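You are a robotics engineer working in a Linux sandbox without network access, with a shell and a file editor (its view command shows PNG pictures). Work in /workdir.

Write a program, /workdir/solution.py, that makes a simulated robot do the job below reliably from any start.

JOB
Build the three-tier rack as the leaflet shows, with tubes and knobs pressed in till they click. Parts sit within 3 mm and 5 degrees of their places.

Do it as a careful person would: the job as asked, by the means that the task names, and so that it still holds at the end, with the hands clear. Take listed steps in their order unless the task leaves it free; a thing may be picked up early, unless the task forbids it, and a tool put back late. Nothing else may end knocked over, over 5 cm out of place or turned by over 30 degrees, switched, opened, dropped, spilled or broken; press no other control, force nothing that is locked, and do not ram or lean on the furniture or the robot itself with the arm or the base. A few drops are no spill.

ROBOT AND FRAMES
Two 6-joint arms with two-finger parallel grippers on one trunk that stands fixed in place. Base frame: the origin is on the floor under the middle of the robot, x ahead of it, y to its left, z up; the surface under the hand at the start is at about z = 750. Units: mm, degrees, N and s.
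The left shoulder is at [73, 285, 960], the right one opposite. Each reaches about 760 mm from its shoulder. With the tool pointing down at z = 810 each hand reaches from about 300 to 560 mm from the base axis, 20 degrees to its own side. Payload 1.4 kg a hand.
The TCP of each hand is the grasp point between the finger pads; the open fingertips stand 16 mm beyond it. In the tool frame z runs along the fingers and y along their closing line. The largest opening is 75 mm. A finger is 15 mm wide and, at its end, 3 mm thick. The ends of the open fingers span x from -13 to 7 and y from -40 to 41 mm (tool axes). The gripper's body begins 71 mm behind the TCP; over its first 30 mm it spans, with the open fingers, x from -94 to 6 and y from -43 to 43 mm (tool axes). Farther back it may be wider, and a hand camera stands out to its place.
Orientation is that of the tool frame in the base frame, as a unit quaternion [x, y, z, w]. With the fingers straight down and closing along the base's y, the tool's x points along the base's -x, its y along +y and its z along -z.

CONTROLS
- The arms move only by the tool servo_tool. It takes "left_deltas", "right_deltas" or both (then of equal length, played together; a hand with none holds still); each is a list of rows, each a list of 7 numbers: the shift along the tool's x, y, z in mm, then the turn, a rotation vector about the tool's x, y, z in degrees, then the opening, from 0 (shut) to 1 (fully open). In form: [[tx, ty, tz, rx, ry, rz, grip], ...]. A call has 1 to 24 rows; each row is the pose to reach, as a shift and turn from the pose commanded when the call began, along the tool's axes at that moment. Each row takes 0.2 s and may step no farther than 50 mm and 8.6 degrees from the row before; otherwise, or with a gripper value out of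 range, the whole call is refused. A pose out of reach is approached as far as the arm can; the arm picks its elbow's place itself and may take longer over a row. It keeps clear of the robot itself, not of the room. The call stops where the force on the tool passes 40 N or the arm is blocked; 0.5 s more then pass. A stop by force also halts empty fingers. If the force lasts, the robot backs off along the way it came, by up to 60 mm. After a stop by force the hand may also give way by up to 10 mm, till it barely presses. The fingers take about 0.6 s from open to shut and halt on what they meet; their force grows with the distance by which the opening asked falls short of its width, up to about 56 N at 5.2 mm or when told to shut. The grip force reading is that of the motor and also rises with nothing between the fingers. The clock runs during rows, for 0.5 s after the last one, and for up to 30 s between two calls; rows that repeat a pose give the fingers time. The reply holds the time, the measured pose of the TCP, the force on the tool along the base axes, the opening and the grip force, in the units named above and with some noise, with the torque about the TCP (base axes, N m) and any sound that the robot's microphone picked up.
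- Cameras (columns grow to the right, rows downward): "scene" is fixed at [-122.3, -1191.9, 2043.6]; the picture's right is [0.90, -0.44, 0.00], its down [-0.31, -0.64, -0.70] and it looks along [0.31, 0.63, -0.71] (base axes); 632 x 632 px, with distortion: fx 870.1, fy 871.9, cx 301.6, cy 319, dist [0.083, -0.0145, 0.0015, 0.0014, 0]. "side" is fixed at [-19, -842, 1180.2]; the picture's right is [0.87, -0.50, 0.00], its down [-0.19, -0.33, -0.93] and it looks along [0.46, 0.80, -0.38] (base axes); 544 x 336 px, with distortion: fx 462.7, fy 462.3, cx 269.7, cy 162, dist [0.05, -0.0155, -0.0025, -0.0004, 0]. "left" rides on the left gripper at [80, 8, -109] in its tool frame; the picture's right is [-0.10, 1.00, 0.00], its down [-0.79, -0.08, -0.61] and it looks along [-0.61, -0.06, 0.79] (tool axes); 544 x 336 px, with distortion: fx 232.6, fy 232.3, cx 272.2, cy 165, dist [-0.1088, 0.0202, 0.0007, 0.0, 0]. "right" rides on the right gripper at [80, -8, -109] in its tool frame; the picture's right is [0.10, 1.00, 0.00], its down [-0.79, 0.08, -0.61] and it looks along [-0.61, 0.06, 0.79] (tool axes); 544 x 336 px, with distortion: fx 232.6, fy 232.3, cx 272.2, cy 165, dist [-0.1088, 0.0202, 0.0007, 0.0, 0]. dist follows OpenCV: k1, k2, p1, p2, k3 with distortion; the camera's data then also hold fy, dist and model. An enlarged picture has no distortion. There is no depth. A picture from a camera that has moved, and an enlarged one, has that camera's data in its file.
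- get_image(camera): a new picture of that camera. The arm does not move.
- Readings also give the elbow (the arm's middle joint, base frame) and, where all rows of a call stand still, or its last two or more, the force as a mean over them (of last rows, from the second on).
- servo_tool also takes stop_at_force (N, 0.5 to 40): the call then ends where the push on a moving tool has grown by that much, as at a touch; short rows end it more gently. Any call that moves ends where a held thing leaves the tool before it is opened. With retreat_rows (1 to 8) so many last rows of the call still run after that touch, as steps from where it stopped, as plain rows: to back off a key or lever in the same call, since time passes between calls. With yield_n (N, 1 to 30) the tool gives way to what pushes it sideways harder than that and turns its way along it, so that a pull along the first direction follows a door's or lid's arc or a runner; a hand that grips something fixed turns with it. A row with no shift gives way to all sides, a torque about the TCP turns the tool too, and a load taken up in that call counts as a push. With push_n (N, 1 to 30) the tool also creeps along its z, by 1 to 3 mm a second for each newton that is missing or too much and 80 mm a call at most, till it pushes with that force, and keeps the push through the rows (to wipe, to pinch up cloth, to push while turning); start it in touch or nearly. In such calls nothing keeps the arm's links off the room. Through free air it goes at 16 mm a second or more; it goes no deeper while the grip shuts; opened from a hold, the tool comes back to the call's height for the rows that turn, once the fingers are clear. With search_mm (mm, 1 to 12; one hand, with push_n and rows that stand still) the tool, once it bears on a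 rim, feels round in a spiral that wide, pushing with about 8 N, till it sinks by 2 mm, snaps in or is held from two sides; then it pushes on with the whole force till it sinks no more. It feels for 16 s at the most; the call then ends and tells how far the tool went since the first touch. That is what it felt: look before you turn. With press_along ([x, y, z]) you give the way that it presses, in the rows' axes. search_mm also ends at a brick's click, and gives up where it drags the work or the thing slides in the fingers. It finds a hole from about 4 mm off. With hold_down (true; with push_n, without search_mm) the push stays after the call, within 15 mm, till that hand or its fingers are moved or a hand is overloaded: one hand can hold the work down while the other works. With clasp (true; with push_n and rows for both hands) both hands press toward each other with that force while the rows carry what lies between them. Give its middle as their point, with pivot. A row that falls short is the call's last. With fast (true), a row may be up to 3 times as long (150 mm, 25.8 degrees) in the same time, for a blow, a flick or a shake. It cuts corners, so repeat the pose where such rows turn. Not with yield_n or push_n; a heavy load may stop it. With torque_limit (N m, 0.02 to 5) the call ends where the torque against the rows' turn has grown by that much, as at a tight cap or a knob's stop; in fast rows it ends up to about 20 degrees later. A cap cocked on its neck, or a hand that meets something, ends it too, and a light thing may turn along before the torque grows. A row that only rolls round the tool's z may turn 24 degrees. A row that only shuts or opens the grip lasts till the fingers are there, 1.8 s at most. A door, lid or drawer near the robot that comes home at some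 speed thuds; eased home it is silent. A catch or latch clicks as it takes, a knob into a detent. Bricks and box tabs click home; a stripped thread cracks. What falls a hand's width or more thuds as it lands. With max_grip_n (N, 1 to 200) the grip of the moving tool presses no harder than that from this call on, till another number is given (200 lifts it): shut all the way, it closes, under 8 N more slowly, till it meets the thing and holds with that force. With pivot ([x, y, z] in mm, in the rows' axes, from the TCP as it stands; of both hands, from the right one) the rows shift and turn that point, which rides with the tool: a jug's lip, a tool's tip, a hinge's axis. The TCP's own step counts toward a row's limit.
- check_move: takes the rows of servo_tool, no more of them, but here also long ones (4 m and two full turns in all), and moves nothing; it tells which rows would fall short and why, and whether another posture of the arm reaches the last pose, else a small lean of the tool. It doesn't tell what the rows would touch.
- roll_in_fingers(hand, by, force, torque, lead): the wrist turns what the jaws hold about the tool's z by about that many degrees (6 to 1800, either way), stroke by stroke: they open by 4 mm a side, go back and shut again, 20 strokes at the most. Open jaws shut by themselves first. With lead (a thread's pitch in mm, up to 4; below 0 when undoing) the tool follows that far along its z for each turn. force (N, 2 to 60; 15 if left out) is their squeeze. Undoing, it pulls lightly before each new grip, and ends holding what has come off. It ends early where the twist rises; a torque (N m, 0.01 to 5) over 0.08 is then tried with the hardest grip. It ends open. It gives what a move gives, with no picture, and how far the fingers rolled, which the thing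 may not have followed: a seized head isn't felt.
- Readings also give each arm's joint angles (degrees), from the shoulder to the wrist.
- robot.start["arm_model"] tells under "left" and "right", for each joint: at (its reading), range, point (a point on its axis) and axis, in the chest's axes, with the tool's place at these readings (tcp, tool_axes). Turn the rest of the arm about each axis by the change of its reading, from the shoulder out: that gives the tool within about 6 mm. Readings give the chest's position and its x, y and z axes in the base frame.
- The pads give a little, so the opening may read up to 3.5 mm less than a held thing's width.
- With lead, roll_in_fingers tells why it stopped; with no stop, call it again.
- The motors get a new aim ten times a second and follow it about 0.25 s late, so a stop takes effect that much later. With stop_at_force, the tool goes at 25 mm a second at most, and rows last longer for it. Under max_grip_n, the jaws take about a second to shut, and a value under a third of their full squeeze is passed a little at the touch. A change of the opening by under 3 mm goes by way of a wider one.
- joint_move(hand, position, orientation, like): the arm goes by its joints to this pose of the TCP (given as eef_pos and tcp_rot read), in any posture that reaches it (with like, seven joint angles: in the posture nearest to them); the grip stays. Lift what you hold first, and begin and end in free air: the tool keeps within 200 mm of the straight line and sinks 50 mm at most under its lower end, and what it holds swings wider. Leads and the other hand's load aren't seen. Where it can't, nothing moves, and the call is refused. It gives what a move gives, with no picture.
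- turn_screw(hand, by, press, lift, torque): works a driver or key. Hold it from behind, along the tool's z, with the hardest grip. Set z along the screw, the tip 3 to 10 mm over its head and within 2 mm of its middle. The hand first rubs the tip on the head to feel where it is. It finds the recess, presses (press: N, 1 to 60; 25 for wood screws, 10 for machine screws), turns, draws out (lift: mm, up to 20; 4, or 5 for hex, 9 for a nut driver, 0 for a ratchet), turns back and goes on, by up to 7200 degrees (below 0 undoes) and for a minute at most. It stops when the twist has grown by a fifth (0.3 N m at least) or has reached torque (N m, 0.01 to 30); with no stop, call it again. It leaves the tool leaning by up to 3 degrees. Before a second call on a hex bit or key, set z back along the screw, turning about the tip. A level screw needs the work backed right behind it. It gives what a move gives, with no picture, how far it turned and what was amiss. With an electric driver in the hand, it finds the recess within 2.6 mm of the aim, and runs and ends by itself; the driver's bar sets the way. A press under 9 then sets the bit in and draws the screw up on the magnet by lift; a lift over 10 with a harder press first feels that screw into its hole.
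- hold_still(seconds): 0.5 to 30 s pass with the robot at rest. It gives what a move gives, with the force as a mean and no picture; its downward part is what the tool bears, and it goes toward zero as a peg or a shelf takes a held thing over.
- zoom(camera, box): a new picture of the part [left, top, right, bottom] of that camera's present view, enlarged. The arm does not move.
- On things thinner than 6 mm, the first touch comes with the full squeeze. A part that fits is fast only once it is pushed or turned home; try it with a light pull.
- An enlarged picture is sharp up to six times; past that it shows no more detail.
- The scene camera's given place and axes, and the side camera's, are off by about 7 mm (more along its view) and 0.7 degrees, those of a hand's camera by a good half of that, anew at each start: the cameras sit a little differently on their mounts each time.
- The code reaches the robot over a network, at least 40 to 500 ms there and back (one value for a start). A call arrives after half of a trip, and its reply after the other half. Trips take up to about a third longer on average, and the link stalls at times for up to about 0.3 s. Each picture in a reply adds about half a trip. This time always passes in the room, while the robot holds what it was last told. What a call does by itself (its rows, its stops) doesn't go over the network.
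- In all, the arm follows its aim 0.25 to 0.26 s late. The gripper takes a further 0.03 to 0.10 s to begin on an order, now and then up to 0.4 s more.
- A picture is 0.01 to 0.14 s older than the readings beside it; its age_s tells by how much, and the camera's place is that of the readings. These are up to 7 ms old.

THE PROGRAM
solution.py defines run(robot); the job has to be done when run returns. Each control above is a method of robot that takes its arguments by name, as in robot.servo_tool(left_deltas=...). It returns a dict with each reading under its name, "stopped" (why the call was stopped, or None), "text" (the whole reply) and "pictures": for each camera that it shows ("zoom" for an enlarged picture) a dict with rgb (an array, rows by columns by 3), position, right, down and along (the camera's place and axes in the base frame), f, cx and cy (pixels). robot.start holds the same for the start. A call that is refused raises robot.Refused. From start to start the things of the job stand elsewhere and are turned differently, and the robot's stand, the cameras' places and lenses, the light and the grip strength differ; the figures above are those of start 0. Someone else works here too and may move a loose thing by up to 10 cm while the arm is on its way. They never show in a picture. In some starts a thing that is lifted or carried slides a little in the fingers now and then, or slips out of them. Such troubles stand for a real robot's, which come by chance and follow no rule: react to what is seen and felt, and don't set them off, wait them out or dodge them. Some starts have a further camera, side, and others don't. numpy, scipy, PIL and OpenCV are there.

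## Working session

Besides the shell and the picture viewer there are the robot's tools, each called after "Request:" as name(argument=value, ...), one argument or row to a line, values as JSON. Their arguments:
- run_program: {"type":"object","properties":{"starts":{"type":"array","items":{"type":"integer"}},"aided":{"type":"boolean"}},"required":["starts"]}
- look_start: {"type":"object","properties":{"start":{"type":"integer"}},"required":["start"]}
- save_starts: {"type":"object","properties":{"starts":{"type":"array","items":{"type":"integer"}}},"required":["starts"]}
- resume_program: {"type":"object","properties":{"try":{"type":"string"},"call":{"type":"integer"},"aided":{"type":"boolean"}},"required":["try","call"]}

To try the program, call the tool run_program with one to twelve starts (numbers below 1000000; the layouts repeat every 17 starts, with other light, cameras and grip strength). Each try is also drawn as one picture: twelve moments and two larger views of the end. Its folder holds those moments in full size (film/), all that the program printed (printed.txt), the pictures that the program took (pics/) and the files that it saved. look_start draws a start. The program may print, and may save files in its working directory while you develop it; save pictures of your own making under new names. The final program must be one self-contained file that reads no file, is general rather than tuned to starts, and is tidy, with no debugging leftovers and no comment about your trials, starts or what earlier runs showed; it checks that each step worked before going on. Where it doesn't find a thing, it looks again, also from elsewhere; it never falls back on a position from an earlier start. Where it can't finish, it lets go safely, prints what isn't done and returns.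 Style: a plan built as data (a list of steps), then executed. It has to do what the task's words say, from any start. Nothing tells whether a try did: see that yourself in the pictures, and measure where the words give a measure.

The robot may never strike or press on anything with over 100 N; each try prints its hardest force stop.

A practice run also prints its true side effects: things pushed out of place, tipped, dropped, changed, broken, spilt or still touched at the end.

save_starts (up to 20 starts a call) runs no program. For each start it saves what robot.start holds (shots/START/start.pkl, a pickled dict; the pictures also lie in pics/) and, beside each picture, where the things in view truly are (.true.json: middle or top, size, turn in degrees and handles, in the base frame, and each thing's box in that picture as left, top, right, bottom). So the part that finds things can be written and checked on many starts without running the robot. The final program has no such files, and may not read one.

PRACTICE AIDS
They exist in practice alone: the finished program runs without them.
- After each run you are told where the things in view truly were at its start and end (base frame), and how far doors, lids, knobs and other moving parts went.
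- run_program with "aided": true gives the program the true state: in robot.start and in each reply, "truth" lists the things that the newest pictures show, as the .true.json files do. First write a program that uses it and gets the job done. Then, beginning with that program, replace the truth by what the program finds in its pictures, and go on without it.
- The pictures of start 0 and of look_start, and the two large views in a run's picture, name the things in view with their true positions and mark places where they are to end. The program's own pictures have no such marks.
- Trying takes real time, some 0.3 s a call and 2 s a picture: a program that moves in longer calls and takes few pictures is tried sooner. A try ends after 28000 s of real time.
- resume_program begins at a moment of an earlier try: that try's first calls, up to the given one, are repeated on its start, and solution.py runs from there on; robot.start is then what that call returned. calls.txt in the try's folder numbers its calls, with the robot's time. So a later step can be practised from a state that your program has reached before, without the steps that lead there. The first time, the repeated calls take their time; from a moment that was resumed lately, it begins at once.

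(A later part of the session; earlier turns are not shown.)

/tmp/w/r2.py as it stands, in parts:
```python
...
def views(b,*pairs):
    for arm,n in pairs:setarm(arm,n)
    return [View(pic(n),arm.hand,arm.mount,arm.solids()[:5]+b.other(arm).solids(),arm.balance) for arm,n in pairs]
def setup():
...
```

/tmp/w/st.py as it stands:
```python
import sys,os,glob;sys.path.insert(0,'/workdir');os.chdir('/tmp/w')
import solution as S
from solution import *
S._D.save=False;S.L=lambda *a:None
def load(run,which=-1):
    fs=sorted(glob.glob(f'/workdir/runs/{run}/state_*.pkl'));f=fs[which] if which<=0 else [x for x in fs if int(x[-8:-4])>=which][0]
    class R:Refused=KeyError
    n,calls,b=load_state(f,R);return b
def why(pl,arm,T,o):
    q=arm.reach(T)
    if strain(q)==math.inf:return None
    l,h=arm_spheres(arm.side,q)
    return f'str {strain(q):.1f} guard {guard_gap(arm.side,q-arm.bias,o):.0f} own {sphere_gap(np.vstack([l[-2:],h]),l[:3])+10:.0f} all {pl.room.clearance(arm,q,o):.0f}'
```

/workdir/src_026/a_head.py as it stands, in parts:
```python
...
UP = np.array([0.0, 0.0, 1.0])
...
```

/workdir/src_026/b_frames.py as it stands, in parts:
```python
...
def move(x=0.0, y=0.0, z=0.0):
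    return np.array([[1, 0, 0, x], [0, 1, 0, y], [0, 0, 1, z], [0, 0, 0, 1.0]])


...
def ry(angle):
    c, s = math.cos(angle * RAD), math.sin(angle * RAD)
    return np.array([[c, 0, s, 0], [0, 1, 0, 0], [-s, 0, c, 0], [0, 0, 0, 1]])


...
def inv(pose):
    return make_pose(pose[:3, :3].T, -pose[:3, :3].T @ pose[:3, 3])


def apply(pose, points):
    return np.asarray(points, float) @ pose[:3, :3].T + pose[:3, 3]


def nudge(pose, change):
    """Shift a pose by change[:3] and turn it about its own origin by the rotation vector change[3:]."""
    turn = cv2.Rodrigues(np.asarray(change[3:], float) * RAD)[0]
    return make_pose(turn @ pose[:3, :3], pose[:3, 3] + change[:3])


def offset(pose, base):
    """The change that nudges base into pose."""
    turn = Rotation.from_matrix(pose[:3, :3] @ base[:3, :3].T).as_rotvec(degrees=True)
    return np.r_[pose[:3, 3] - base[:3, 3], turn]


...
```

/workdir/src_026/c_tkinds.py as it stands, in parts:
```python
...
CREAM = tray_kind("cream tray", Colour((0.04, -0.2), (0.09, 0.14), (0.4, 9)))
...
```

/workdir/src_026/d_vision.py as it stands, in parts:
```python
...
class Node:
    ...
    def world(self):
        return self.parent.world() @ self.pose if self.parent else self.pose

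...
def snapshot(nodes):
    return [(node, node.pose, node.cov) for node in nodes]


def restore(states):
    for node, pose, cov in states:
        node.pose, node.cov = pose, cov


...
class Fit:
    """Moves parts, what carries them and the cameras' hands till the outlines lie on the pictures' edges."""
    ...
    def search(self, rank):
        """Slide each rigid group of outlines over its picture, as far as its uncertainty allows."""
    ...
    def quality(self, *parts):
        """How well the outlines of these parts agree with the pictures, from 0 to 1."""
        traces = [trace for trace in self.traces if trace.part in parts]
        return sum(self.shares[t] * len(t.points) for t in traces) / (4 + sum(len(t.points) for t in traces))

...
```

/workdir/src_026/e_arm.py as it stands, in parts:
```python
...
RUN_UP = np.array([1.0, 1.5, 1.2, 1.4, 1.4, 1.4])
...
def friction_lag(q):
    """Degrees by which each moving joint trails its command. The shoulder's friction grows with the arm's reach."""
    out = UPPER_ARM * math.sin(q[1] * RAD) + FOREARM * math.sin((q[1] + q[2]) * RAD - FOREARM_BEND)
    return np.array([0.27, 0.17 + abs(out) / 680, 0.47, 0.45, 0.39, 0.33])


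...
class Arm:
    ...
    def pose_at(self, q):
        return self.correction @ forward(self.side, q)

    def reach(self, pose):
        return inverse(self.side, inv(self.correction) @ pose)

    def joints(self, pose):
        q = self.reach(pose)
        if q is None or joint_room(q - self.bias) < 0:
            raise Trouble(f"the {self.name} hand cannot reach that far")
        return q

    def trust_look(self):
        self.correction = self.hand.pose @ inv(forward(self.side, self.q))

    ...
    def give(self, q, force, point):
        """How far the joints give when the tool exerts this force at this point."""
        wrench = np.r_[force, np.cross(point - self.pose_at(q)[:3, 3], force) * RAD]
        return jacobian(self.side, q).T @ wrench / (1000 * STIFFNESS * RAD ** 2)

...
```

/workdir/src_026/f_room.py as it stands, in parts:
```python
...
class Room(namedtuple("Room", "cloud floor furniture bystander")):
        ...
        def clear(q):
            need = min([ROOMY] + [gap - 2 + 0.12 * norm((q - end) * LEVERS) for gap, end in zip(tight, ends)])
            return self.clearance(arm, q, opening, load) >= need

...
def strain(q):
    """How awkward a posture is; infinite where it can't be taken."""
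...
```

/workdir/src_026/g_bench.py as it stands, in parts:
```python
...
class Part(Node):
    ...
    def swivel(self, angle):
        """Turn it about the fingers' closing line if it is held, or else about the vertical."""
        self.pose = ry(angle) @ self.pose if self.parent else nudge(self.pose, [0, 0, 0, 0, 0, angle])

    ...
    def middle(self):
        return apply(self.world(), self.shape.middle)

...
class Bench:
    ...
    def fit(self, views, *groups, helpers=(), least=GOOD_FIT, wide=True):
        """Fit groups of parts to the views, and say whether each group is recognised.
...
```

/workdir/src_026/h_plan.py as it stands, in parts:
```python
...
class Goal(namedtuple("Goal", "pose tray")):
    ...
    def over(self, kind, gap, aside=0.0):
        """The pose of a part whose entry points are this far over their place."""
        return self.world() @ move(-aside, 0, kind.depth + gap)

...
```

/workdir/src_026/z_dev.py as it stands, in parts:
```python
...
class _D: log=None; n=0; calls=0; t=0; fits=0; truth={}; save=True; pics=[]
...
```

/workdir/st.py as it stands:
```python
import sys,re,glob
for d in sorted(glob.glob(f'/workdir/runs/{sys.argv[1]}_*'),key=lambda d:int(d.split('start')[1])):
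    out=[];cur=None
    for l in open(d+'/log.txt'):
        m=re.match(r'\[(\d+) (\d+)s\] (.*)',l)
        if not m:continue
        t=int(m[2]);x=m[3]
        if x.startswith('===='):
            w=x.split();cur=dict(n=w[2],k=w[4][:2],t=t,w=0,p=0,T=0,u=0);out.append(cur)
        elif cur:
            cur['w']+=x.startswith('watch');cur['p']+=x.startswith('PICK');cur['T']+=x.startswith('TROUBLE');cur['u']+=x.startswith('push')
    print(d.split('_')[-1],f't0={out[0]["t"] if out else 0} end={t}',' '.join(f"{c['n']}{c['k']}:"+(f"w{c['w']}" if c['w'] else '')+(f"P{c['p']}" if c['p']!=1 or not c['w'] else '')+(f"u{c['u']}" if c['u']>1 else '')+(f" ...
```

View /tmp/w/a.png

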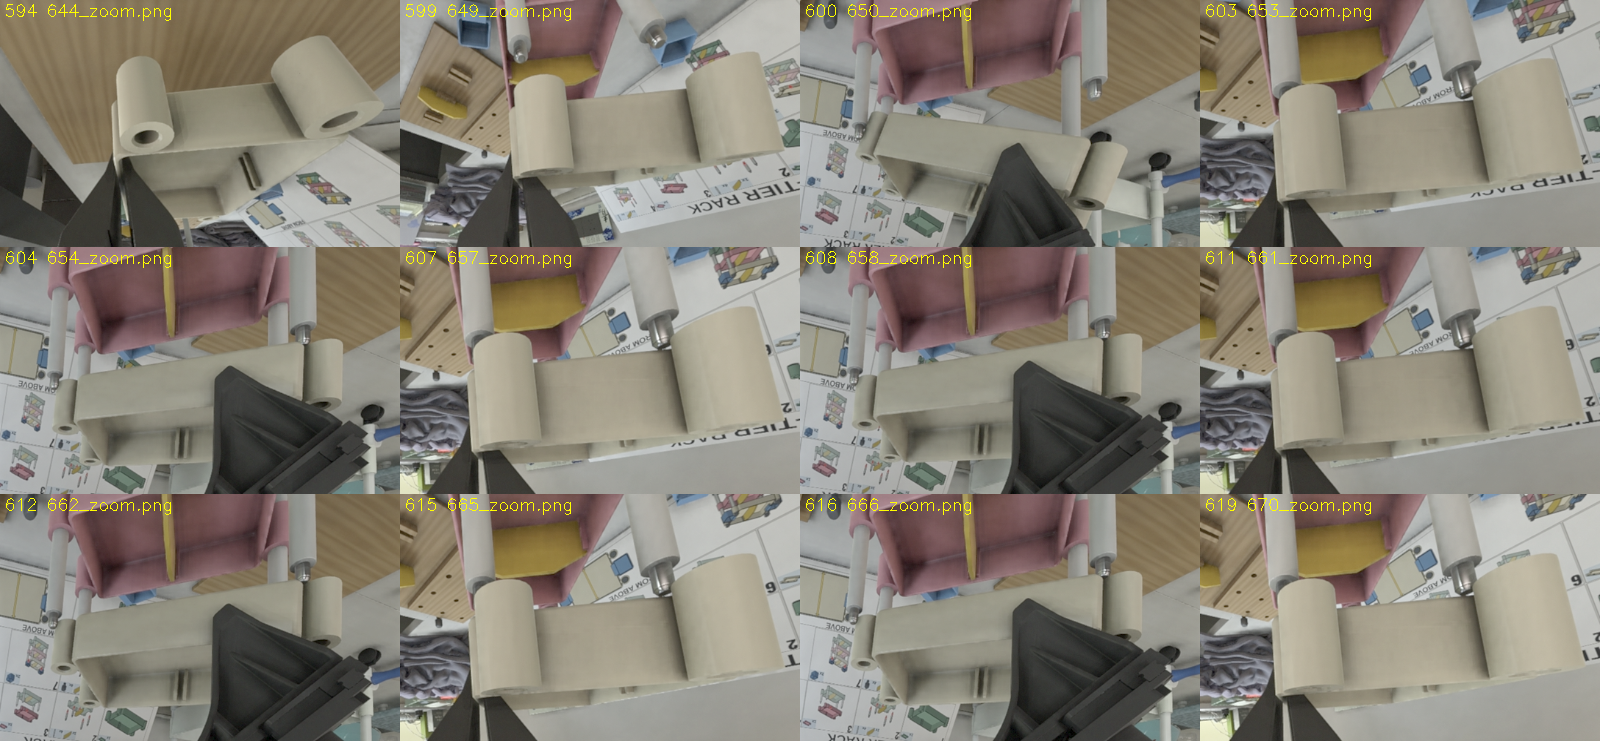

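```bash
cd /tmp/w; cat > r4.py <<'E'
from r2 import *
b,o,cream,pink,pegs=setup();Lh,Rh=b.arms
print(CREAM.depth,CREAM.leeway,CREAM.entry)
lines=[];S.L=lambda *a:lines.append(' '.join(map(str,a)))
want=None
for n in (599,603,607,611,615,619,622,627):
    vs=views(b,(Lh,n),(Rh,n+1))
    if want is not None:print('   came to - wanted',offset(Lh.hand.pose,want),' moved',offset(Lh.hand.pose,last))
    lines.clear();ok=b.fit(vs,[cream],pegs,helpers=[pink])
    if n==599:
        for l in lines:print(l[:150])
    for a in b.arms:a.trust_look()
    want=o.goal.over(CREAM,4)@inv(cream.pose);last=Lh.hand.pose
    print(n,ok,Lh.q,'strain',strain(Lh.reach(want)),Lh.reach(want))
E
python3 r4.py 2>&1 | cut -c1-170; sed -n 598,630p /workdir/runs/026_start89/calls.txt | awk '{printf "%s:%s ",$1,$NF}'
```

```text
0.4928006374458374 True [390.6 -65.2 795.8] 133.7611048001497
cream tray at [ 399.4  261.8  776.8] left cost 2.7 pick [ 345.8  297.1  783.3] hd -90 lean 26 place [ 327.3  -76.8 1009.1] hd -46 lean 26 seat
True
True
True [ 2.6 -0.1 -0.8  0.  -0.1 -0.2]
12.0 [ 1.3  1.3] [[ 85.5  39.  -38. ]
 [ 85.5 -39.  -38. ]
 [-85.5  39.  -38. ]
 [-85.5 -39.  -38. ]]
  fit5 r0 2.17s s2.2 cream 0.20[0.23/376, 0.18/375] tube 0.63[0.69/50] tube 0.79[0.74/59, 0.90/57] tube 0.78[0.81/68, 0.80/76] tube 0.68[0.70/101] pin
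  fit6 r1 2.25s s4.1 cream 0.20[0.30/367, 0.10/363] tube 0.63[0.68/55] tube 0.79[0.74/59, 0.89/60] tube 0.77[0.81/68, 0.78/76] tube 0.67[0.70/101] pin
  fit7 r0 2.08s s2.6 cream 0.21[0.30/367, 0.11/326] tube 0.51[0.54/69] tube 0.71[0.74/59, 0.74/73] tube 0.78[0.81/68, 0.80/76] tube 0.69[0.72/101] pin
  fit8 r0 2.46s s2.6 cream 0.20[0.24/349, 0.15/353] tube 0.64[0.70/47] tube 0.70[0.75/59, 0.70/78] tube 0.78[0.82/68, 0.79/76] tube 0.67[0.70/101] pin
  fit9 r0 2.45s s1.7 cream 0.20[0.27/371, 0.13/405] tube 0.53[0.56/66] tube 0.79[0.75/59, 0.90/51] tube 0.79[0.83/64, 0.79/76] tube 0.67[0.70/101] pin
  fit10 r1 2.31s s2.0 cream 0.17[0.29/368, 0.06/365] tube 0.65[0.70/46] tube 0.79[0.74/59, 0.88/63] tube 0.78[0.82/68, 0.78/76] tube 0.67[0.70/101] pi
  fit11 r0 1.15s s1.5 cream 0.65[0.70/356, 0.61/359] tube 0.50[0.55/44] tube 0.79[0.74/59, 0.90/59] tube 0.78[0.81/68, 0.80/76] tube 0.72[0.75/98] pin
  fit12 r0 1.92s s2.1 cream 0.17[0.24/304, 0.11/330] tube 0.35[0.36/100] tube 0.75[0.67/53, 0.90/44] tube 0.78[0.86/55, 0.76/73] tube 0.68[0.71/101] p
  fit13 r2 2.19s s2.8 cream 0.26[0.35/353, 0.17/345] tube 0.61[0.65/59] tube 0.70[0.74/59, 0.70/78] tube 0.79[0.85/68, 0.79/76] tube 0.68[0.70/101] pi
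  fit14 r0 1.86s s1.9 cream 0.34[0.34/127, 0.34/320] tube 0.53[0.57/45] tube 0.63[0.74/59, 0.58/89] tube 0.78[0.82/68, 0.79/76] tube 0.67[0.70/101] pi
  fit15 r0 1.88s s1.8 cream 0.18[0.22/290, 0.12/224] tube 0.35[0.36/100] tube 0.78[0.74/59, 0.90/44] tube 0.78[0.82/68, 0.79/76] tube 0.69[0.72/101] p
599 True [ 54.6  32.7  48.2  74.7  94.    8.4] strain 0.03524238692235426 [ 56.5  11.   89.8  35.5  96.3   7.6]
   came to - wanted [-1.1  9.5 -4.6  2.1  0.6  0.9]  moved [ -5.8   3.8 -18.9 -12.4 -12.4  -0.6]
603 True [ 56.3  10.8  90.1  37.5  97.3   7.7] strain 0.04105254230744769 [ 56.9  11.2  89.5  35.3  97.    7.8]
   came to - wanted [-3.5  8.7 -4.9  2.1  0.8  0.8]  moved [-2.8 -3.3 -0.   0.1 -0.1 -0.1]
607 True [ 57.   11.1  89.7  37.6  97.8   8.1] strain 0.05631533568404347 [ 58.   11.8  88.8  35.7  98.4   8.4]
   came to - wanted [-2.4  9.  -4.5  2.1  0.8  0.3]  moved [-2.4 -3.8  0.4  0.4 -0.5 -0.1]
611 True [ 57.8  11.6  89.   37.9  98.8   8.2] strain 0.06506409819581854 [ 58.8  12.2  88.2  36.   99.2   8.3]
   came to - wanted [-2.6  8.1 -4.3  2.1  0.8  0.6]  moved [-2.9 -4.5  0.3  0.5 -0.5 -0. ]
615 True [  58.8   12.2   88.1   38.4  100.     8.5] strain 0.07980718078181002 [  59.8   13.    87.1   36.6  100.4    8.5]
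   came to - wanted [-2.9  9.3 -4.9  2.1  0.6  0.2]  moved [-3.3 -3.4 -0.3  0.6 -0.6 -0.5]
619 True [  59.8   12.6   87.8   38.5  100.8    8.2] strain 0.09043811287149378 [  60.8   13.4   86.8   36.7  101.2    8.2]
   came to - wanted [ 0.9 12.8 -4.9  1.3  1.1  0.8]  moved [ 0.3  0.2 -0.5 -0.2 -0.2  0. ]
622 True [  59.7   12.4   88.3   37.9  100.8    8.2] strain 0.08901228092354131 [  60.7   13.1   87.3   36.2  101.1    8.2]
   came to - wanted [-2.7  7.  -3.5  2.3  0.7  0.7]  moved [-3.4 -5.6  0.9  0.7 -0.4 -0.2]
627 True [  60.9   13.4   86.6   39.   102.     8.5] strain 0.11078488849385931 [  61.9   14.3   85.7   37.2  102.6    8.2]
598:servo_tool 599:zoom 600:zoom 601:servo_tool 602:servo_tool 603:zoom 604:zoom 605:servo_tool 606:servo_tool 607:zoom 608:zoom 609:servo_tool 610:servo_tool 611:zoom 612:zoom 613:servo_tool 614:servo_tool 615:zoom 616:zoom 617:servo_tool 618:servo_tool 619:zoom 620:zoom 621:servo_tool 622:zoom 623:zoom 624:servo_tool 625:servo_tool 626:servo_tool 627:zoom 628:zoom 629:servo_tool 630:servo_tool 
```

```bash
cd /tmp/w; cat > r5.py <<'E'
from r2 import *
b,o,cream,pink,pegs=setup();Lh,Rh=b.arms
lines=[];S.L=lambda *a:lines.append(' '.join(map(str,a)));S._D.save=False
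rng=np.random.default_rng(1)
vs=views(b,(Lh,599),(Rh,600));nodes=[cream,b.trays[0],Lh.hand,Rh.hand];s0=snapshot(nodes)
for k in range(40):
    restore(s0)
    for m in (cream,b.trays[0]):m.cov=m.cov+11*m.drift
    b.trays[0].pose=nudge(b.trays[0].pose,rng.normal(size=6)*[3,3,0,0,0,1.5])
    Lh.hand.pose=nudge(Lh.hand.pose,rng.normal(size=6)*[1,1,1,.2,.2,.2])
    t=rng.choice([15,25,12,20]);cream.swivel(t)
    f=Fit(vs,[cream,*pegs,pink],b.parts,0)
    e=apply(inv(o.goal.world())@cream.world(),CREAM.entry)-CREAM.entry
    print(t,f'{f.quality(cream):.2f} {f.quality(*pegs):.2f}',[round(f.shares[t],2) for t in f.traces if t.part is cream],e[0],e[3],offset(inv(cream.pose),o.grasp.pose))
E
time python3 r5.py 2>&1 | cut -c1-150 | sed 's/np.float64//g' | tail -40 | sort -k2 -r | head -24
```

```text
12 0.68 0.77 [0.73, 0.64] [ 7.5 -6.6 47.2] [ 18.9 -11.   -8.2] [ 4.4 -0.1  1.5 -0.  18.  -0.3]
12 0.67 0.76 [0.72, 0.63] [ 7.5 -6.6 47.2] [ 18.9 -11.   -8.2] [ 4.4 -0.1  1.5 -0.  18.  -0.3]
12 0.67 0.76 [0.72, 0.62] [ 7.4 -6.5 47.3] [ 18.9 -11.1  -8.2] [ 4.4 -0.1  1.4 -0.  18.  -0.4]
15 0.66 0.77 [0.72, 0.6] [ 7.5 -6.6 47.2] [ 18.9 -11.1  -8.2] [ 4.4 -0.1  1.5  0.  18.  -0.3]
15 0.66 0.77 [0.72, 0.61] [ 7.4 -6.5 47.3] [ 18.9 -11.1  -8.2] [ 4.4 -0.1  1.4 -0.  18.  -0.4]
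12 0.66 0.77 [0.71, 0.63] [ 7.4 -6.5 47.3] [ 18.9 -11.   -8.2] [ 4.4 -0.1  1.4 -0.  18.  -0.3]
15 0.66 0.77 [0.71, 0.62] [ 7.4 -6.6 47.2] [ 18.9 -11.1  -8.2] [ 4.4 -0.1  1.5 -0.  18.  -0.3]
15 0.66 0.77 [0.71, 0.61] [ 7.5 -6.5 47.2] [ 18.9 -11.   -8.2] [ 4.4 -0.1  1.5 -0.  18.  -0.3]
12 0.66 0.76 [0.72, 0.61] [ 7.5 -6.6 47.2] [ 18.9 -11.1  -8.2] [ 4.4 -0.1  1.5  0.  18.  -0.3]
12 0.66 0.76 [0.71, 0.63] [ 7.5 -6.5 47.2] [ 18.9 -11.   -8.2] [ 4.4 -0.1  1.4 -0.  18.  -0.3]
15 0.66 0.76 [0.71, 0.62] [ 7.5 -6.5 47.3] [ 18.9 -11.   -8.2] [ 4.4 -0.1  1.5 -0.  18.  -0.3]
12 0.66 0.76 [0.71, 0.62] [ 7.4 -6.5 47.3] [ 18.9 -11.   -8.2] [ 4.4 -0.1  1.4 -0.  18.  -0.3]
12 0.66 0.76 [0.71, 0.61] [ 7.4 -6.5 47.2] [ 18.9 -11.   -8.2] [ 4.4 -0.1  1.4 -0.  18.  -0.4]
12 0.66 0.76 [0.7, 0.63] [ 7.5 -6.5 47.2] [ 18.9 -11.   -8.2] [ 4.4 -0.1  1.5 -0.  18.  -0.3]
15 0.66 0.75 [0.71, 0.62] [ 7.4 -6.5 47.3] [ 18.9 -11.   -8.2] [ 4.4 -0.1  1.4 -0.  18.  -0.3]
15 0.65 0.77 [0.7, 0.61] [ 7.5 -6.6 47.2] [ 18.9 -11.   -8.2] [ 4.4 -0.1  1.5 -0.  18.  -0.3]
12 0.65 0.77 [0.7, 0.61] [ 7.4 -6.6 47.2] [ 18.9 -11.1  -8.2] [ 4.4 -0.1  1.5 -0.  18.  -0.4]
15 0.65 0.77 [0.7, 0.61] [ 7.4 -6.6 47.2] [ 18.9 -11.1  -8.2] [ 4.4 -0.1  1.5 -0.  18.  -0.3]
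12 0.65 0.77 [0.69, 0.62] [ 7.5 -6.6 47.2] [ 18.9 -11.1  -8.2] [ 4.4 -0.1  1.4 -0.  18.  -0.4]
15 0.65 0.76 [0.7, 0.61] [ 7.5 -6.6 47.2] [ 18.9 -11.1  -8.2] [ 4.4 -0.1  1.5  0.  18.  -0.3]
20 0.49 0.73 [0.57, 0.41] [ 5.7 -6.3 54. ] [ 20.  -11.   -8.9] [ 4.6 -0.  -4.  -0.7 20.4 -0.5]
20 0.48 0.73 [0.55, 0.43] [ 5.7 -6.2 54. ] [ 20.1 -10.9  -9. ] [ 4.6 -0.  -4.  -0.9 20.4 -0.5]
25 0.47 0.74 [0.53, 0.42] [ 5.6 -6.3 54. ] [ 20.  -10.8  -9.1] [ 4.6 -0.  -4.  -0.9 20.4 -0.5]
20 0.47 0.73 [0.55, 0.41] [ 5.7 -6.3 54. ] [ 20.1 -10.9  -9. ] [ 4.6 -0.  -4.  -0.8 20.4 -0.5]
real	0m42.069s
user	1m12.831s
sys	0m0.197s
```

```bash
cd /tmp/w; cat > r6.py <<'E'
from r2 import *
b,o,cream,pink,pegs=setup();Lh,Rh=b.arms
lines=[];S.L=lambda *a:lines.append(' '.join(map(str,a)));S._D.save=False
rng=np.random.default_rng(1)
b.fit(views(b,(Lh,599),(Rh,600)),[cream],pegs,helpers=[pink])
for a in b.arms:a.trust_look()
vs=views(b,(Lh,607),(Rh,608));b.fit(vs,[cream],pegs,helpers=[pink]);nodes=[cream,b.trays[0],Lh.hand,Rh.hand];s0=snapshot(nodes);vs=views(b,(Lh,607),(Rh,608));hc=[a.hand.cov for a in b.arms]
for k in range(70):
    restore(s0)
    for a,c in zip(b.arms,hc):a.hand.cov=c
    b.trays[0].pose=nudge(b.trays[0].pose,rng.normal(size=6)*[6,6,0,0,0,2])
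    Lh.hand.pose=nudge(Lh.hand.pose,rng.normal(size=6)*[2,2,2,.3,.3,.3])
    Rh.hand.pose=nudge(Rh.hand.pose,rng.normal(size=6)*[2,2,2,.3,.3,.3])
    cream.pose=move(*rng.normal(size=3)*[5,0,4])@ry(rng.normal()*2.5)@cream.pose
    f=Fit(vs,[cream,*pegs,pink],b.parts,0)
    e=apply(inv(o.goal.world())@cream.world(),CREAM.entry)-CREAM.entry
    print(f'{min(f.quality(cream),f.quality(*pegs)):.2f} {f.quality(cream):.2f} {f.quality(*pegs):.2f}',[round(f.shares[t],2) for t in f.traces if t.part is cream],e[0],e[3],offset(inv(cream.pose),o.grasp.pose))
E
time python3 r6.py 2>&1 | cut -c1-150 | sed 's/np.float64//g' | tail -70 | sort -r | awk '$1<0.64' | head -24
```

```text
0.58 0.59 0.58 [0.47, 0.71] [10.4 -9.7 12.3] [ 10.8 -10.5   6.5] [10.9 -0.5  2.3  0.7 18.1 -0.2]
0.53 0.53 0.69 [0.48, 0.59] [10.5 -8.5 15.9] [11.3 -9.8  6.3] [ 4.2 -0.2 -1.  -0.3 19.1 -0.5]
0.39 0.39 0.80 [0.55, 0.23] [19.  -8.9 14.1] [18.9 -8.5  7.2] [-4.6 -0.2  0.4 -0.2 18.3  0. ]
0.38 0.38 0.59 [0.47, 0.29] [ 10.7 -22.5  15.7] [  9.  -17.7   3.6] [ 3.9 -0.4 -1.8 -0.7 19.9 -0.1]
0.37 0.37 0.70 [0.62, 0.12] [13.7 -8.9 14.1] [ 15.6  -9.  -11. ] [ 3.6 -0.5  5.8  0.6 24.7  0.1]
0.33 0.33 0.73 [0.41, 0.25] [ 2.5 -8.8 11.9] [  3.2 -10.1   6.9] [11.7 -0.2  2.   0.3 17.9 -0.4]
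0.33 0.33 0.72 [0.42, 0.25] [ 2.1 -8.9 11.8] [  3.  -10.7   6.6] [12.2 -0.2  2.2  0.5 18.  -0.6]
0.32 0.32 0.73 [0.41, 0.25] [ 2.6 -8.8 11.8] [  3.2 -10.    6.9] [11.7 -0.2  1.9  0.3 17.9 -0.4]
0.32 0.32 0.73 [0.41, 0.23] [ 2.5 -8.9 12. ] [  3.2 -10.3   6.7] [11.8 -0.2  2.   0.4 18.  -0.5]
0.31 0.31 0.59 [0.43, 0.21] [ 7.3 -7.9 21.9] [ 10.2 -13.4  11.9] [-10.2   0.6  -7.5  -2.6  17.8  -2.6]
0.25 0.25 0.62 [0.36, 0.13] [-3.3 -7.1 22. ] [ -1.  -11.1  10.4] [17.6 -0.3 -8.8 -3.2 18.3 -2. ]
0.23 0.43 0.23 [0.52, 0.32] [ 22.4 -10.1  10.9] [20.9 -6.7  6. ] [ 5.  -0.8  2.5  0.8 18.4  0.6]
real	1m21.635s
user	2m34.408s
sys	0m0.203s
```

```bash
cd /workdir; diff -rq src src_026; cat src/c_tkinds.py | head -90
```

```text
# ---------------------------------------------------------------- the kinds of part, how to grasp them, and the plan

Colour = namedtuple("Colour", "tint leeway shade")      # log(red / green), log(blue / green); lightness against the table
Grasp = namedtuple("Grasp", "pose width opening release cost")  # the tool in the part's frame; openings to come and go with
Fall = namedtuple("Fall", "pose spans")     # a way to lie; (turn from its axis, point, width) for each way to span it then
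Step = namedtuple("Step", "action kind tier needed", defaults=[True])   # a method of Builder; the tier that the part goes onto

LEANS = (-8, 2, 12, 21, 26, 31, 37, 44)
TIER = TRAY_HEIGHT + TUBE_LENGTH
TABLE_COLOUR = Colour((0, 0), (0.13, 0.15), (0.5, 9))


def pinch(point, heading, lean, width, opening, reach=8.0, cost=0.0, release=None):
    """A grasp that has this point of the part between the pads, so far beyond the TCP."""
    pose = move(*point) @ pointing(heading, lean) @ move(z=-reach)
    return Grasp(pose, width, opening, release or opening, cost + ((lean - 22) / 16) ** 2)


def tray_grasps():
    walls = [((73.5 * s, y, -20), 90) for s in (1, -1) for y in (0, 14, -14)]
    walls += [((x, 53.5 * s, -20), 0) for s in (1, -1) for x in (32, -32, 50, -50)]
    return [pinch(point, heading + turn, lean, 3, 24, cost=(math.hypot(*point[:2]) - 60) / 40 + abs(point[1] * heading) / 2500)
            for point, heading in walls for turn in (0, 180) for lean in LEANS]


def divider_grasps():
    return [pinch((0, 0, 31), heading, lean, 4, 22) for heading in (90, -90) for lean in LEANS]


def tube_grasps():
    return [pinch((0, 0, 54), heading, lean, 14, 34, reach=3) for heading in range(0, 360, 20) for lean in LEANS]


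def knob_grasps():
    """By the head; higher up and with a narrower opening where there is little room."""
    ways = [(13.5, 36, 0, LEANS), (13.5, 28, 1, LEANS), (16, 28, 3, (*LEANS[2::2], 48, 51))]
    return [pinch((0, 0, height), heading, lean, 18, opening, cost=cost)
            for height, opening, cost, leans in ways for heading in range(0, 360, 20) for lean in leans]


def cup_grasps():
    """By the wall opposite the hook, with the inner finger kept in the middle of the opening, or across both sides."""
    leans = (*LEANS, 50)
    by_wall = [pinch((-18.75, 0.24 * (lean - 26) * s, 36), 90 * s, lean, 2.5, 22, release=12) for s in (1, -1) for lean in leans]
    return by_wall + [pinch((x, 0, 36), heading, lean, 46, 64, cost=-x / 15, release=54)
                      for x in (0, -15) for heading in (0, 180) for lean in leans]


def laid(shape, pose):
    """The same attitude with the axis along x, the middle over the origin and the lowest point on the ground."""
    axes = rz(-bearing(pose[:3, 2])) @ make_pose(pose[:3, :3], 0)
    x, y, _ = apply(axes, shape.middle)
    return move(-x, -y, -apply(axes, shape.corners)[:, 2].min()) @ axes


def lying_grasps(fall):
    """Grasps that just clear the ground. With the greatest lean the hand can turn the part upright and stay clear of it."""
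    grasps = []
    for (turn, point, width), side, lean in itertools.product(fall.spans, (0, 180), (2, 12, 21, 31, 38, 45)):
        lengthwise = abs(rz(turn)[:3, 1] @ fall.pose[:3, 2])
        if not 0.25 < lengthwise < 0.97:
            point = apply(fall.pose, point)
            reach = max(6, 16 - (point[2] - 1.5 - 7 * math.sin(lean * RAD)) / math.cos(lean * RAD))
            grasps.append(pinch(point, turn + side, lean, width, width + 20, reach, 2 * lengthwise - excess(lean, 22, 18)))
    return [grasp._replace(pose=inv(fall.pose) @ grasp.pose) for grasp in grasps]


class Kind:
    """What is known of one kind of part.

    period: the turn about its z after which it looks the same (0 if round).
    stand: the height of its origin over what it stands on.
    seats: its places in the frame of its tier's tray.
    entry, depth, leeway: the points that enter first, how far they go in, and how far off they may be in x and y.
    cell, shortlist: the spacing of the places where it is looked for, and how many of them are tried.
    wobble: by how much it may be tilted as it stands.
    aside: how far beside its seat it is lined up, where the cameras see it better.
    lookalikes: turns after which it could be mistaken for itself.
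    falls: (tilt, roll, spans) for the ways in which it may lie once it has fallen over.
    ground: the height over the table of what it stands on, and how sure that is.
    """

    def __init__(self, name, shape, colour, count, grasps, period, stand, weight, seats, entry, depth, leeway,
                 clicks=False, cell=5, shortlist=700, wobble=1.0, aside=0.0, lookalikes=(), falls=(), ground=(4, 5)):
        self.name, self.shape, self.colour, self.count, self.grasps = name, shape, colour, count, grasps
        self.period, self.stand, self.weight, self.seats = period, stand, weight, seats
        self.entry, self.depth, self.leeway, self.clicks = np.array(entry, float), depth, np.array(leeway), clicks
        self.cell, self.shortlist, self.wobble, self.aside = cell, shortlist, wobble, aside
        self.lookalikes, self.ground = [np.eye(4), *lookalikes], ground
        self.falls = [Fall(laid(shape, ry(tilt) @ rz(roll)), spans) for tilt, roll, spans in falls]
```

```bash
cd /tmp/w; cat > r7.py <<'E'
from r2 import *
b,o,cream,pink,pegs=setup();Lh,Rh=b.arms
S.L=lambda *a:0;S._D.save=False
def E(q):return str(apply(inv(o.goal.world())@Lh.pose_at(q)@cream.pose,CREAM.entry)-CREAM.entry).replace('\n','')
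for n in (599,603,607):
    vs=views(b,(Lh,n),(Rh,n+1));ok=b.fit(vs,[cream],pegs,helpers=[pink])
    for a in b.arms:a.trust_look()
    pose=o.goal.over(CREAM,4)@inv(cream.pose);q=Lh.joints(pose)
    back=Lh.joints(move(z=12)@pose)-q;print('back',back);back[[0,4,5]]=-1e-3
    start=q+np.sign(back)*np.maximum(np.abs(back),RUN_UP)
    print(n,'now  ',E(Lh.q));print('   start',E(start));print('   end  ',E(q))
    if n==599:
        for s in (.2,.4,.6,.8):print('   way',s,E(Lh.q+s*(start-Lh.q)))
print(CREAM.weight,Lh.give(q,CREAM.weight*UP,cream.middle()),Lh.bias,friction_lag(q))
E
python3 r7.py 2>&1 | cut -c1-170|tail -20; sed -n 90,151p /workdir/src/c_tkinds.py; grep -n "def strain" -B22 -A10 /workdir/src/b_frames.py
```

```text
True
True
True [ 2.6 -0.1 -0.8  0.  -0.1 -0.2]
back [-0.   0.2 -3.   2.8 -0.  -0. ]
599 now   [[  7.4  -6.3  47.3] [  9.2  -6.3  48.7] [ 17.2 -10.9  -9.5] [ 19.  -10.9  -8.1]]
   start [[-1.9 -5.5 19.1] [-3.2 -5.5 19.3] [-1.8 -2.6 14.8] [-3.1 -2.6 15. ]]
   end   [[-0. -0. 16.] [-0.  0. 16.] [ 0. -0. 16.] [ 0.  0. 16.]]
   way 0.2 [[ 2.2 -5.6 42.6] [ 3.3 -5.6 43.7] [ 8.7 -8.6 -4. ] [ 9.8 -8.6 -2.9]]
   way 0.4 [[-1.3 -5.2 37.5] [-0.9 -5.2 38.3] [ 2.5 -6.6  1.3] [ 3.  -6.6  2. ]]
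   way 0.6 [[-3.2 -5.  31.8] [-3.3 -5.  32.4] [-1.3 -4.9  6.1] [-1.4 -4.9  6.7]]
   way 0.8 [[-3.4 -5.1 25.7] [-4.1 -5.1 26.1] [-2.7 -3.6 10.7] [-3.5 -3.6 11. ]]
back [-0.   0.2 -3.   2.8 -0.  -0. ]
603 now   [[10.3 -7.5 13. ] [11.4 -7.5 14. ] [10.4 -9.9  6.6] [11.5 -9.9  7.6]]
   start [[-2.  -5.5 19. ] [-3.3 -5.5 19.2] [-1.9 -2.7 14.6] [-3.2 -2.6 14.9]]
   end   [[-0.  0. 16.] [-0.  0. 16.] [-0. -0. 16.] [-0.  0. 16.]]
back [-0.   0.2 -3.   2.8 -0.  -0. ]
607 now   [[10.2 -8.6 12.8] [10.8 -8.6 13.1] [10.3 -9.9  6.6] [10.9 -9.9  6.9]]
   start [[-2.  -5.5 18.9] [-3.4 -5.5 19.2] [-2.  -2.6 14.5] [-3.3 -2.6 14.8]]
   end   [[-0.  0. 16.] [-0.  0. 16.] [-0. -0. 16.] [-0.  0. 16.]]
1.0 [ 0.  -0.3 -0.3 -0.9  0.4 -0.3] [-0.   0.2  0.5  0.2  0.4  2.6] [ 0.3  0.6  0.5  0.5  0.4  0.3]
        self.falls = [Fall(laid(shape, ry(tilt) @ rz(roll)), spans) for tilt, roll, spans in falls]
        self.convincing = 0.5 + 3 / shape.radius    # small outlines fit by chance more easily

    def twins(self):
        """The turns about its z that leave it the same."""
        return [rz(angle) for angle in range(0, 360, self.period or 20)]

    def fall_of(self, pose):
        """The way in which a part in this pose lies, or None if it stands."""
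        telling = 1 if self.period else UP
        nearest = min(self.falls, key=lambda fall: norm((fall.pose - pose)[2, :3] * telling), default=None)
        return nearest if pose[2, 2] < 0.7 else None

    def eased(self, fall):
        """How to lay a part that lies in this way: the same, or a stage nearer to level if it is head down."""
        return next((nearer for nearer, way in zip(self.falls, self.falls[1:]) if way is fall and way.pose[2, 2] < -0.3), fall)

    def postures(self, step, fall=None):
        """Its poses on the table, every so many degrees: standing, or lying in one way."""
        pose = fall.pose if fall else move(z=self.stand)
        return [rz(angle) @ pose for angle in range(0, 360 if abs(pose[2, 2]) < 0.9 else self.period or 1, step)]


def tray_kind(name, colour, feet=False):
    return Kind(name, tray_shape(feet), colour, 1, tray_grasps(), 180, TRAY_HEIGHT + FOOT_HEIGHT * feet, 1.0,
                [move(z=TIER)], [(*post, -TRAY_HEIGHT) for post in POSTS], PIN_LENGTH, (1.3, 1.3), cell=7, shortlist=350,
                wobble=2.5)


GREEN = tray_kind("green tray", Colour((-0.28, -0.17), (0.2, 0.16), (0.2, 9)), feet=True)
PINK = tray_kind("pink tray", Colour((0.52, 0.14), (0.3, 0.16), (0.2, 9)))
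CREAM = tray_kind("cream tray", Colour((0.04, -0.2), (0.09, 0.14), (0.4, 9)))
TRAYS = [GREEN, PINK, CREAM]
DIVIDER = Kind("divider", divider_shape(), Colour((0.22, -1.3), (0.2, 0.65), (0.2, 9)), 3, divider_grasps(), 180, 0.0, 0.2,
               [move(z=3 - TRAY_HEIGHT)], [(0, 49, 0), (0, -49, 0)], 31.6, (0.7, 1.8), cell=4, ground=(8.5, 1))
TUBE = Kind("tube", tube_shape(), Colour((0, 0), (0.14, 0.16), (0.55, 9)), 8, tube_grasps(), 0, STUB_LENGTH + 4, 0.2,
            [move(*post) for post in POSTS], [(0, 0, -STUB_LENGTH)], STUB_LENGTH, (1.0, 1.0), True, 4, 30000,
            falls=[(90, 0, [(0, (0, 0, 48), 14)])])
KNOB = Kind("knob", knob_shape(), Colour((-0.02, 0.05), (0.16, 0.2), (0.1, 0.75)), 4, knob_grasps(), 0, STUB_LENGTH, 0.1,
            [move(*post) for post in POSTS], [(0, 0, -STUB_LENGTH)], STUB_LENGTH, (1.0, 1.0), True, 3, 30000,
            falls=[(90, 0, [(0, (0, 0, 5.5), 18), (90, (0, 0, 2), 32)]), (125, 0, [(0, (0, 0, 5.5), 18), (90, (0, 0, 2), 32)]),
                   (180, 0, [(turn, (0, 0, 6), 18) for turn in range(0, 180, 30)])])
CUP = Kind("cup", cup_shape(), Colour((-0.45, 0.38), (0.35, 0.28), (0.05, 9)), 2, cup_grasps(), 360, 0.0, 0.25,
           [rz(angle) @ move(-96.2, 0, -45.3) for angle in (0, 180)], [(26.6, 16, 33.2), (26.6, -16, 33.2)], 12.1, (1.0, 1.5),
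           cell=4, shortlist=300, wobble=6.0, aside=24.0, lookalikes=[rz(90), rz(180), rz(270)],
           falls=[(90, 180, [(0, (0, 0, 34), 46)]), (76.5, 0, [(0, (0, 0, 34), 46)]),
                  (90, 90, [(0, (4, 0, 38), 48)]), (90, 270, [(0, (4, 0, 38), 48)])])
KINDS = [*TRAYS, CUP, DIVIDER, TUBE, KNOB]

PLAN = [
    Step("clear_site", CUP, 2, needed=False), Step("clear_site", KNOB, 2, needed=False),
    Step("found_rack", GREEN, 0),                                           # leaflet, step 1
    Step("lay_ready", CUP, 2, needed=False), Step("lay_ready", KNOB, 2, needed=False),
    Step("fill_seat", DIVIDER, 0), *[Step("fill_seat", TUBE, 0)] * 4,       # step 2
    Step("fill_seat", PINK, 0),                                             # step 3
    Step("fill_seat", DIVIDER, 1), *[Step("fill_seat", TUBE, 1)] * 4,       # step 4
    Step("fill_seat", CREAM, 1),                                            # step 5
    Step("fill_seat", DIVIDER, 2), *[Step("fill_seat", KNOB, 2)] * 4,       # step 6
    *[Step("fill_seat", CUP, 2)] * 2,                                       # step 7
]
```

```bash
cd /workdir/runs; for d in 024_* 025_* 027_*; do echo -n "$d: "; grep -m1 '\] site' $d/log.txt | cut -d']' -f2-4 | tr '\n' ' '; grep ' fit' $d/log.txt | grep -E 'r0 [0-9.]+s s[0-9.]+ green' | tail -1 | grep -oE '\[ ?[0-9.]+ +-?[0-9.]+ +[0-9.]+\]' | tail -1 | tr '\n' ' '; grep 'PICK cream' $d/log.txt | tail -1 | grep -oE 'place \[[^]]*\]' | tr '\n' ' ';  grep -c 'both to be seen' $d/printed.txt; done; cat 02[4-7]*/printed.txt | grep 'Starting' | sort | uniq -c | sort -rn | head -20
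```

```text
024_start51:  site [340. -20. 796.] 150.0 [341.3 -19.7 796.1] place [  337.9    42.3  1009.3] 0
024_start54:  site [340. -10. 796.] 135.0 [339.9 -10.2 796.6] place [  352.1    53.9  1009.7] 0
024_start56:  site [ 340.    0.  796.] 150.0 [ 341.4    2.3  797.8] place [  393.7    33.8  1008.8] 0
024_start60:  site [ 340.    0.  796.] 135.0 [ 340.5    3.1  797.7] place [  397.7    20.5  1009.2] 0
024_start63:  site [ 320.   80.  796.] 150.0 [ 319.8   79.1  796.3] place [  372.3   112.3  1009.3] 0
024_start67:  site [ 360.    0.  796.] 135.0 [358.8  -1.6 796.5] place [  417.     16.6  1009.6] 0
025_start69:  site [ 320.   80.  796.] 150.0 [ 320.2   81.2  796.7] place [  370.8   111.2  1009.3] 0
025_start73:  site [ 340.   10.  796.] 150.0 [ 339.2   11.8  797.5] place [  392.3    45.6  1009.2] 0
025_start75:  site [ 340.   10.  796.] 150.0 [ 338.6    8.4  797.8] place [  336.     69.5  1010.2] 0
025_start77:  site [ 340.    0.  796.] 135.0 [ 339.6    0.   797.4] place [  396.1    21.2  1009.1] 0
025_start80:  site [ 340.  100.  796.] 135.0 [ 339.7  101.2  796.8] place [  395.3   117.3  1010. ] 0
025_start83:  site [ 340.   10.  796.] 135.0 place [  397.8    32.3  1009.5] 0
027_start101:  site [ 360.    0.  796.] 135.0 [ 359.9    0.1  796.3] place [  418.1    18.1  1010. ] 0
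027_start89:  site [ 340.    0.  796.] 135.0 [ 340.1    1.9  797.5] place [ 323.2  -56.4 1009. ] 0
027_start95:  site [ 340.   20.  796.] 150.0 [ 339.9   21.5  797.6] place [  391.4    53.3  1009.5] 0
027_start96:  site [340. -10. 796.] 135.0 [342.2  -7.7 796.9] place [ 321.3  -66.6 1008.3] 0
027_start98:  site [ 340.    0.  796.] 135.0 [ 340.2    0.4  797.4] place [  396.3    18.   1009. ] 0
027_start99:  site [320. -10. 796.] 150.0 [321.   -7.9 797.7] place [  372.     24.   1009.2] 0
      7 Starting over: there is no way to take a cup to its place
      6 Starting over: the divider is not between the fingers
      6 Starting over: something holds the left hand back
      5 Starting over: there is no way to take a knob to its place
      5 Starting over: the cream tray and its seat are not both to be seen
      5 Starting over: something holds the right hand back
      3 Starting over: the cup is not between the fingers
      3 Starting over: no knob is to be seen
      2 Starting over: the left arm cannot follow
      2 Starting over: the knob is not between the fingers
      1 Starting over: the knob is not where it was
      1 Starting over: the knob and its seat are not both to be seen
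      1 Starting over: the fingers did not close on the knob
      1 Starting over: the fingers did not close on the cup
      1 Starting over: the divider and its seat are not both to be seen
```

```bash
cd /workdir; cat > /tmp/w/lu.py <<'E'
import re,glob,numpy as np,collections
H=collections.Counter();low=collections.defaultdict(list)
D={'tube':None}
for f in sorted(glob.glob('runs/02[457]_*/log.txt')):
    kind=None;n=0
    for l in open(f):
        m=re.search(r'STEP \d+ fill_seat (\w+)',l)
        if m:
            if kind:H[kind,min(n,14)]+=1
            if kind and n>11:print(f,kind,n)
            kind=m.group(1);n=0
        if '] watch' in l:n+=1
for k in ('divider','tube','pink','cream','knob','cup'):print(k,sorted((n,c) for (kk,n),c in H.items() if kk==k))
E
python3 /tmp/w/lu.py | cut -c1-170; cat src/f_room.py | sed -n 60,139p
```

```text
runs/024_start54/log.txt divider 17
runs/024_start60/log.txt divider 16
runs/024_start63/log.txt divider 12
runs/024_start63/log.txt divider 12
runs/025_start73/log.txt divider 14
runs/025_start77/log.txt divider 13
runs/025_start80/log.txt tube 15
runs/025_start83/log.txt divider 24
divider [(5, 12), (6, 11), (7, 10), (8, 3), (9, 6), (10, 4), (11, 1), (12, 2), (13, 1), (14, 4)]
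tube [(4, 61), (5, 52), (6, 20), (7, 7), (8, 3), (14, 1)]
pink [(5, 4), (6, 7), (7, 5), (8, 1), (9, 1)]
cream [(5, 6), (6, 7), (7, 2), (8, 3)]
knob [(4, 30), (5, 26), (6, 9), (7, 3), (8, 3)]
cup [(6, 4), (7, 9), (8, 3), (9, 1)]
        return min(gap.min() for gap in (z - self.floor, plate, columns, *(solid_gap(solid, points) for solid in self.furniture)))

    def clearance(self, arm, q, opening, load=None):
        """The least distance of the hand from anything; load is (shape, pose in the tool frame)."""
        tool = arm.pose_at(q)
        pieces = gripper_solids(opening)
        links, hand = arm_spheres(arm.side, q)
        gaps = [40.0, guard_gap(arm.side, q - arm.bias, opening), sphere_gap(np.vstack([links[-3:], hand]), links[:3]) + 10,
                self.bounds_gap(apply(tool, np.vstack([apply(pose, solid.skin) for solid, pose in pieces])))]
        gaps += [(solid_gap(solid, links[:, :3]) - links[:, 3]).min() for solid in self.furniture]
        if load:
            pieces.append((load[0].bounds, load[1]))
            gaps.append(self.bounds_gap(apply(tool @ load[1], load[0].bounds.skin)))
        if self.bystander is not None:
            gaps.append(sphere_gap(np.vstack([links, hand]), self.bystander) - 10)
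            if load:
                centres = apply(inv(tool @ load[1]), self.bystander[:, :3])
                gaps.append((solid_gap(load[0].bounds, centres) - self.bystander[:, 3]).min() - 10)
        local = apply(inv(tool), self.cloud)
        local = local[(local * local).sum(1) < 270 ** 2]
        for solid, pose in pieces:
            rays = local - apply(pose, solid.middle)
            near = local[(rays * rays).sum(1) < (solid.radius + 30) ** 2]
            if len(near):
                gaps.append(solid_gap(solid, apply(inv(pose), near)).min())
        tall = self.cloud[self.cloud[:, 2] > links[2:, 2].min() - 100][::3]
        if len(tall):
            gaps.append(sphere_gap(links[2:], np.c_[tall, np.zeros(len(tall))]))
        return min(gaps)

    def route(self, arm, goal, opening, load):
        """A short and clear way to a posture, or None."""
        ends, chance = [arm.aim, goal], np.random.default_rng(0)
        tight = [self.clearance(arm, q, opening, load) for q in ends]

        def clear(q):
            need = min([ROOMY] + [gap - 2 + 0.12 * norm((q - end) * LEVERS) for gap, end in zip(tight, ends)])
            return self.clearance(arm, q, opening, load) >= need

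        stops, legs = list(ends), {}
        for batch in waypoints(arm.side, ends, chance):
            stops += [q for q in batch if joint_room(q) > 2 and clear(q)]
            cost = norm((np.array(stops)[:, None] - stops) * LEVERS) + 25
            while len(legs) < 1500:
                for (i, j), passable in legs.items():
                    cost[i, j] = cost[j, i] = cost[i, j] * passable
                onward, way = dijkstra(cost, indices=1, return_predecessors=True)[1], [0]
                while way[-1] not in (1, -9999):
                    way.append(onward[way[-1]])
                if way[-1] != 1:
                    break
                for i, j in zip(way, way[1:]):
                    if (i, j) not in legs:
                        between = np.linspace(stops[i], stops[j], int(cost[i, j] / 15) + 2)[1:-1]
                        legs[i, j] = all(clear(q) for q in chance.permutation(between))
                if all(legs[leg] for leg in zip(way, way[1:])):
                    return [stops[i] for i in way[1:]]
        return None


def waypoints(side, ends, chance):
    """Batches of postures to go by: first the ends raised or drawn in, then ever more at random."""
    raised = [inverse(side, move(z=rise) @ forward(side, q)) for q in ends for rise in (35, 80, 130)]
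    yield raised + [np.r_[q[0], posture(side, 0, *tuck)[1:4], wrist]
                    for q in ends for tuck in TUCKED for wrist in (q[4:], (90, 0))]
    low, high = np.min(ends, 0) - 30, np.max(ends, 0) + 30
    for _ in range(5):
        planes = [posture(side, 0, *chance.uniform((150, 880, 0), (520, 1250, 80))) for _ in range(30)]
        batch = [np.r_[q[0], plane[1:4], q[4:]] for plane in planes if plane is not None for q in [chance.uniform(low, high)]]
        yield batch + [q + chance.normal(size=6) * size / LEVERS for q in ends for size in np.linspace(15, 90, 12)]


def strain(q):
    """How awkward a posture is; infinite where it can't be taken."""
    room = joint_room(q)
    if room < 5:
        return math.inf
    return ((q[4] - 90) / 40) ** 2 + (q[5] / 75) ** 2 + (max(0, 16 - room) / 9) ** 2 + (max(0, q[0] - 62) / 6) ** 2
```

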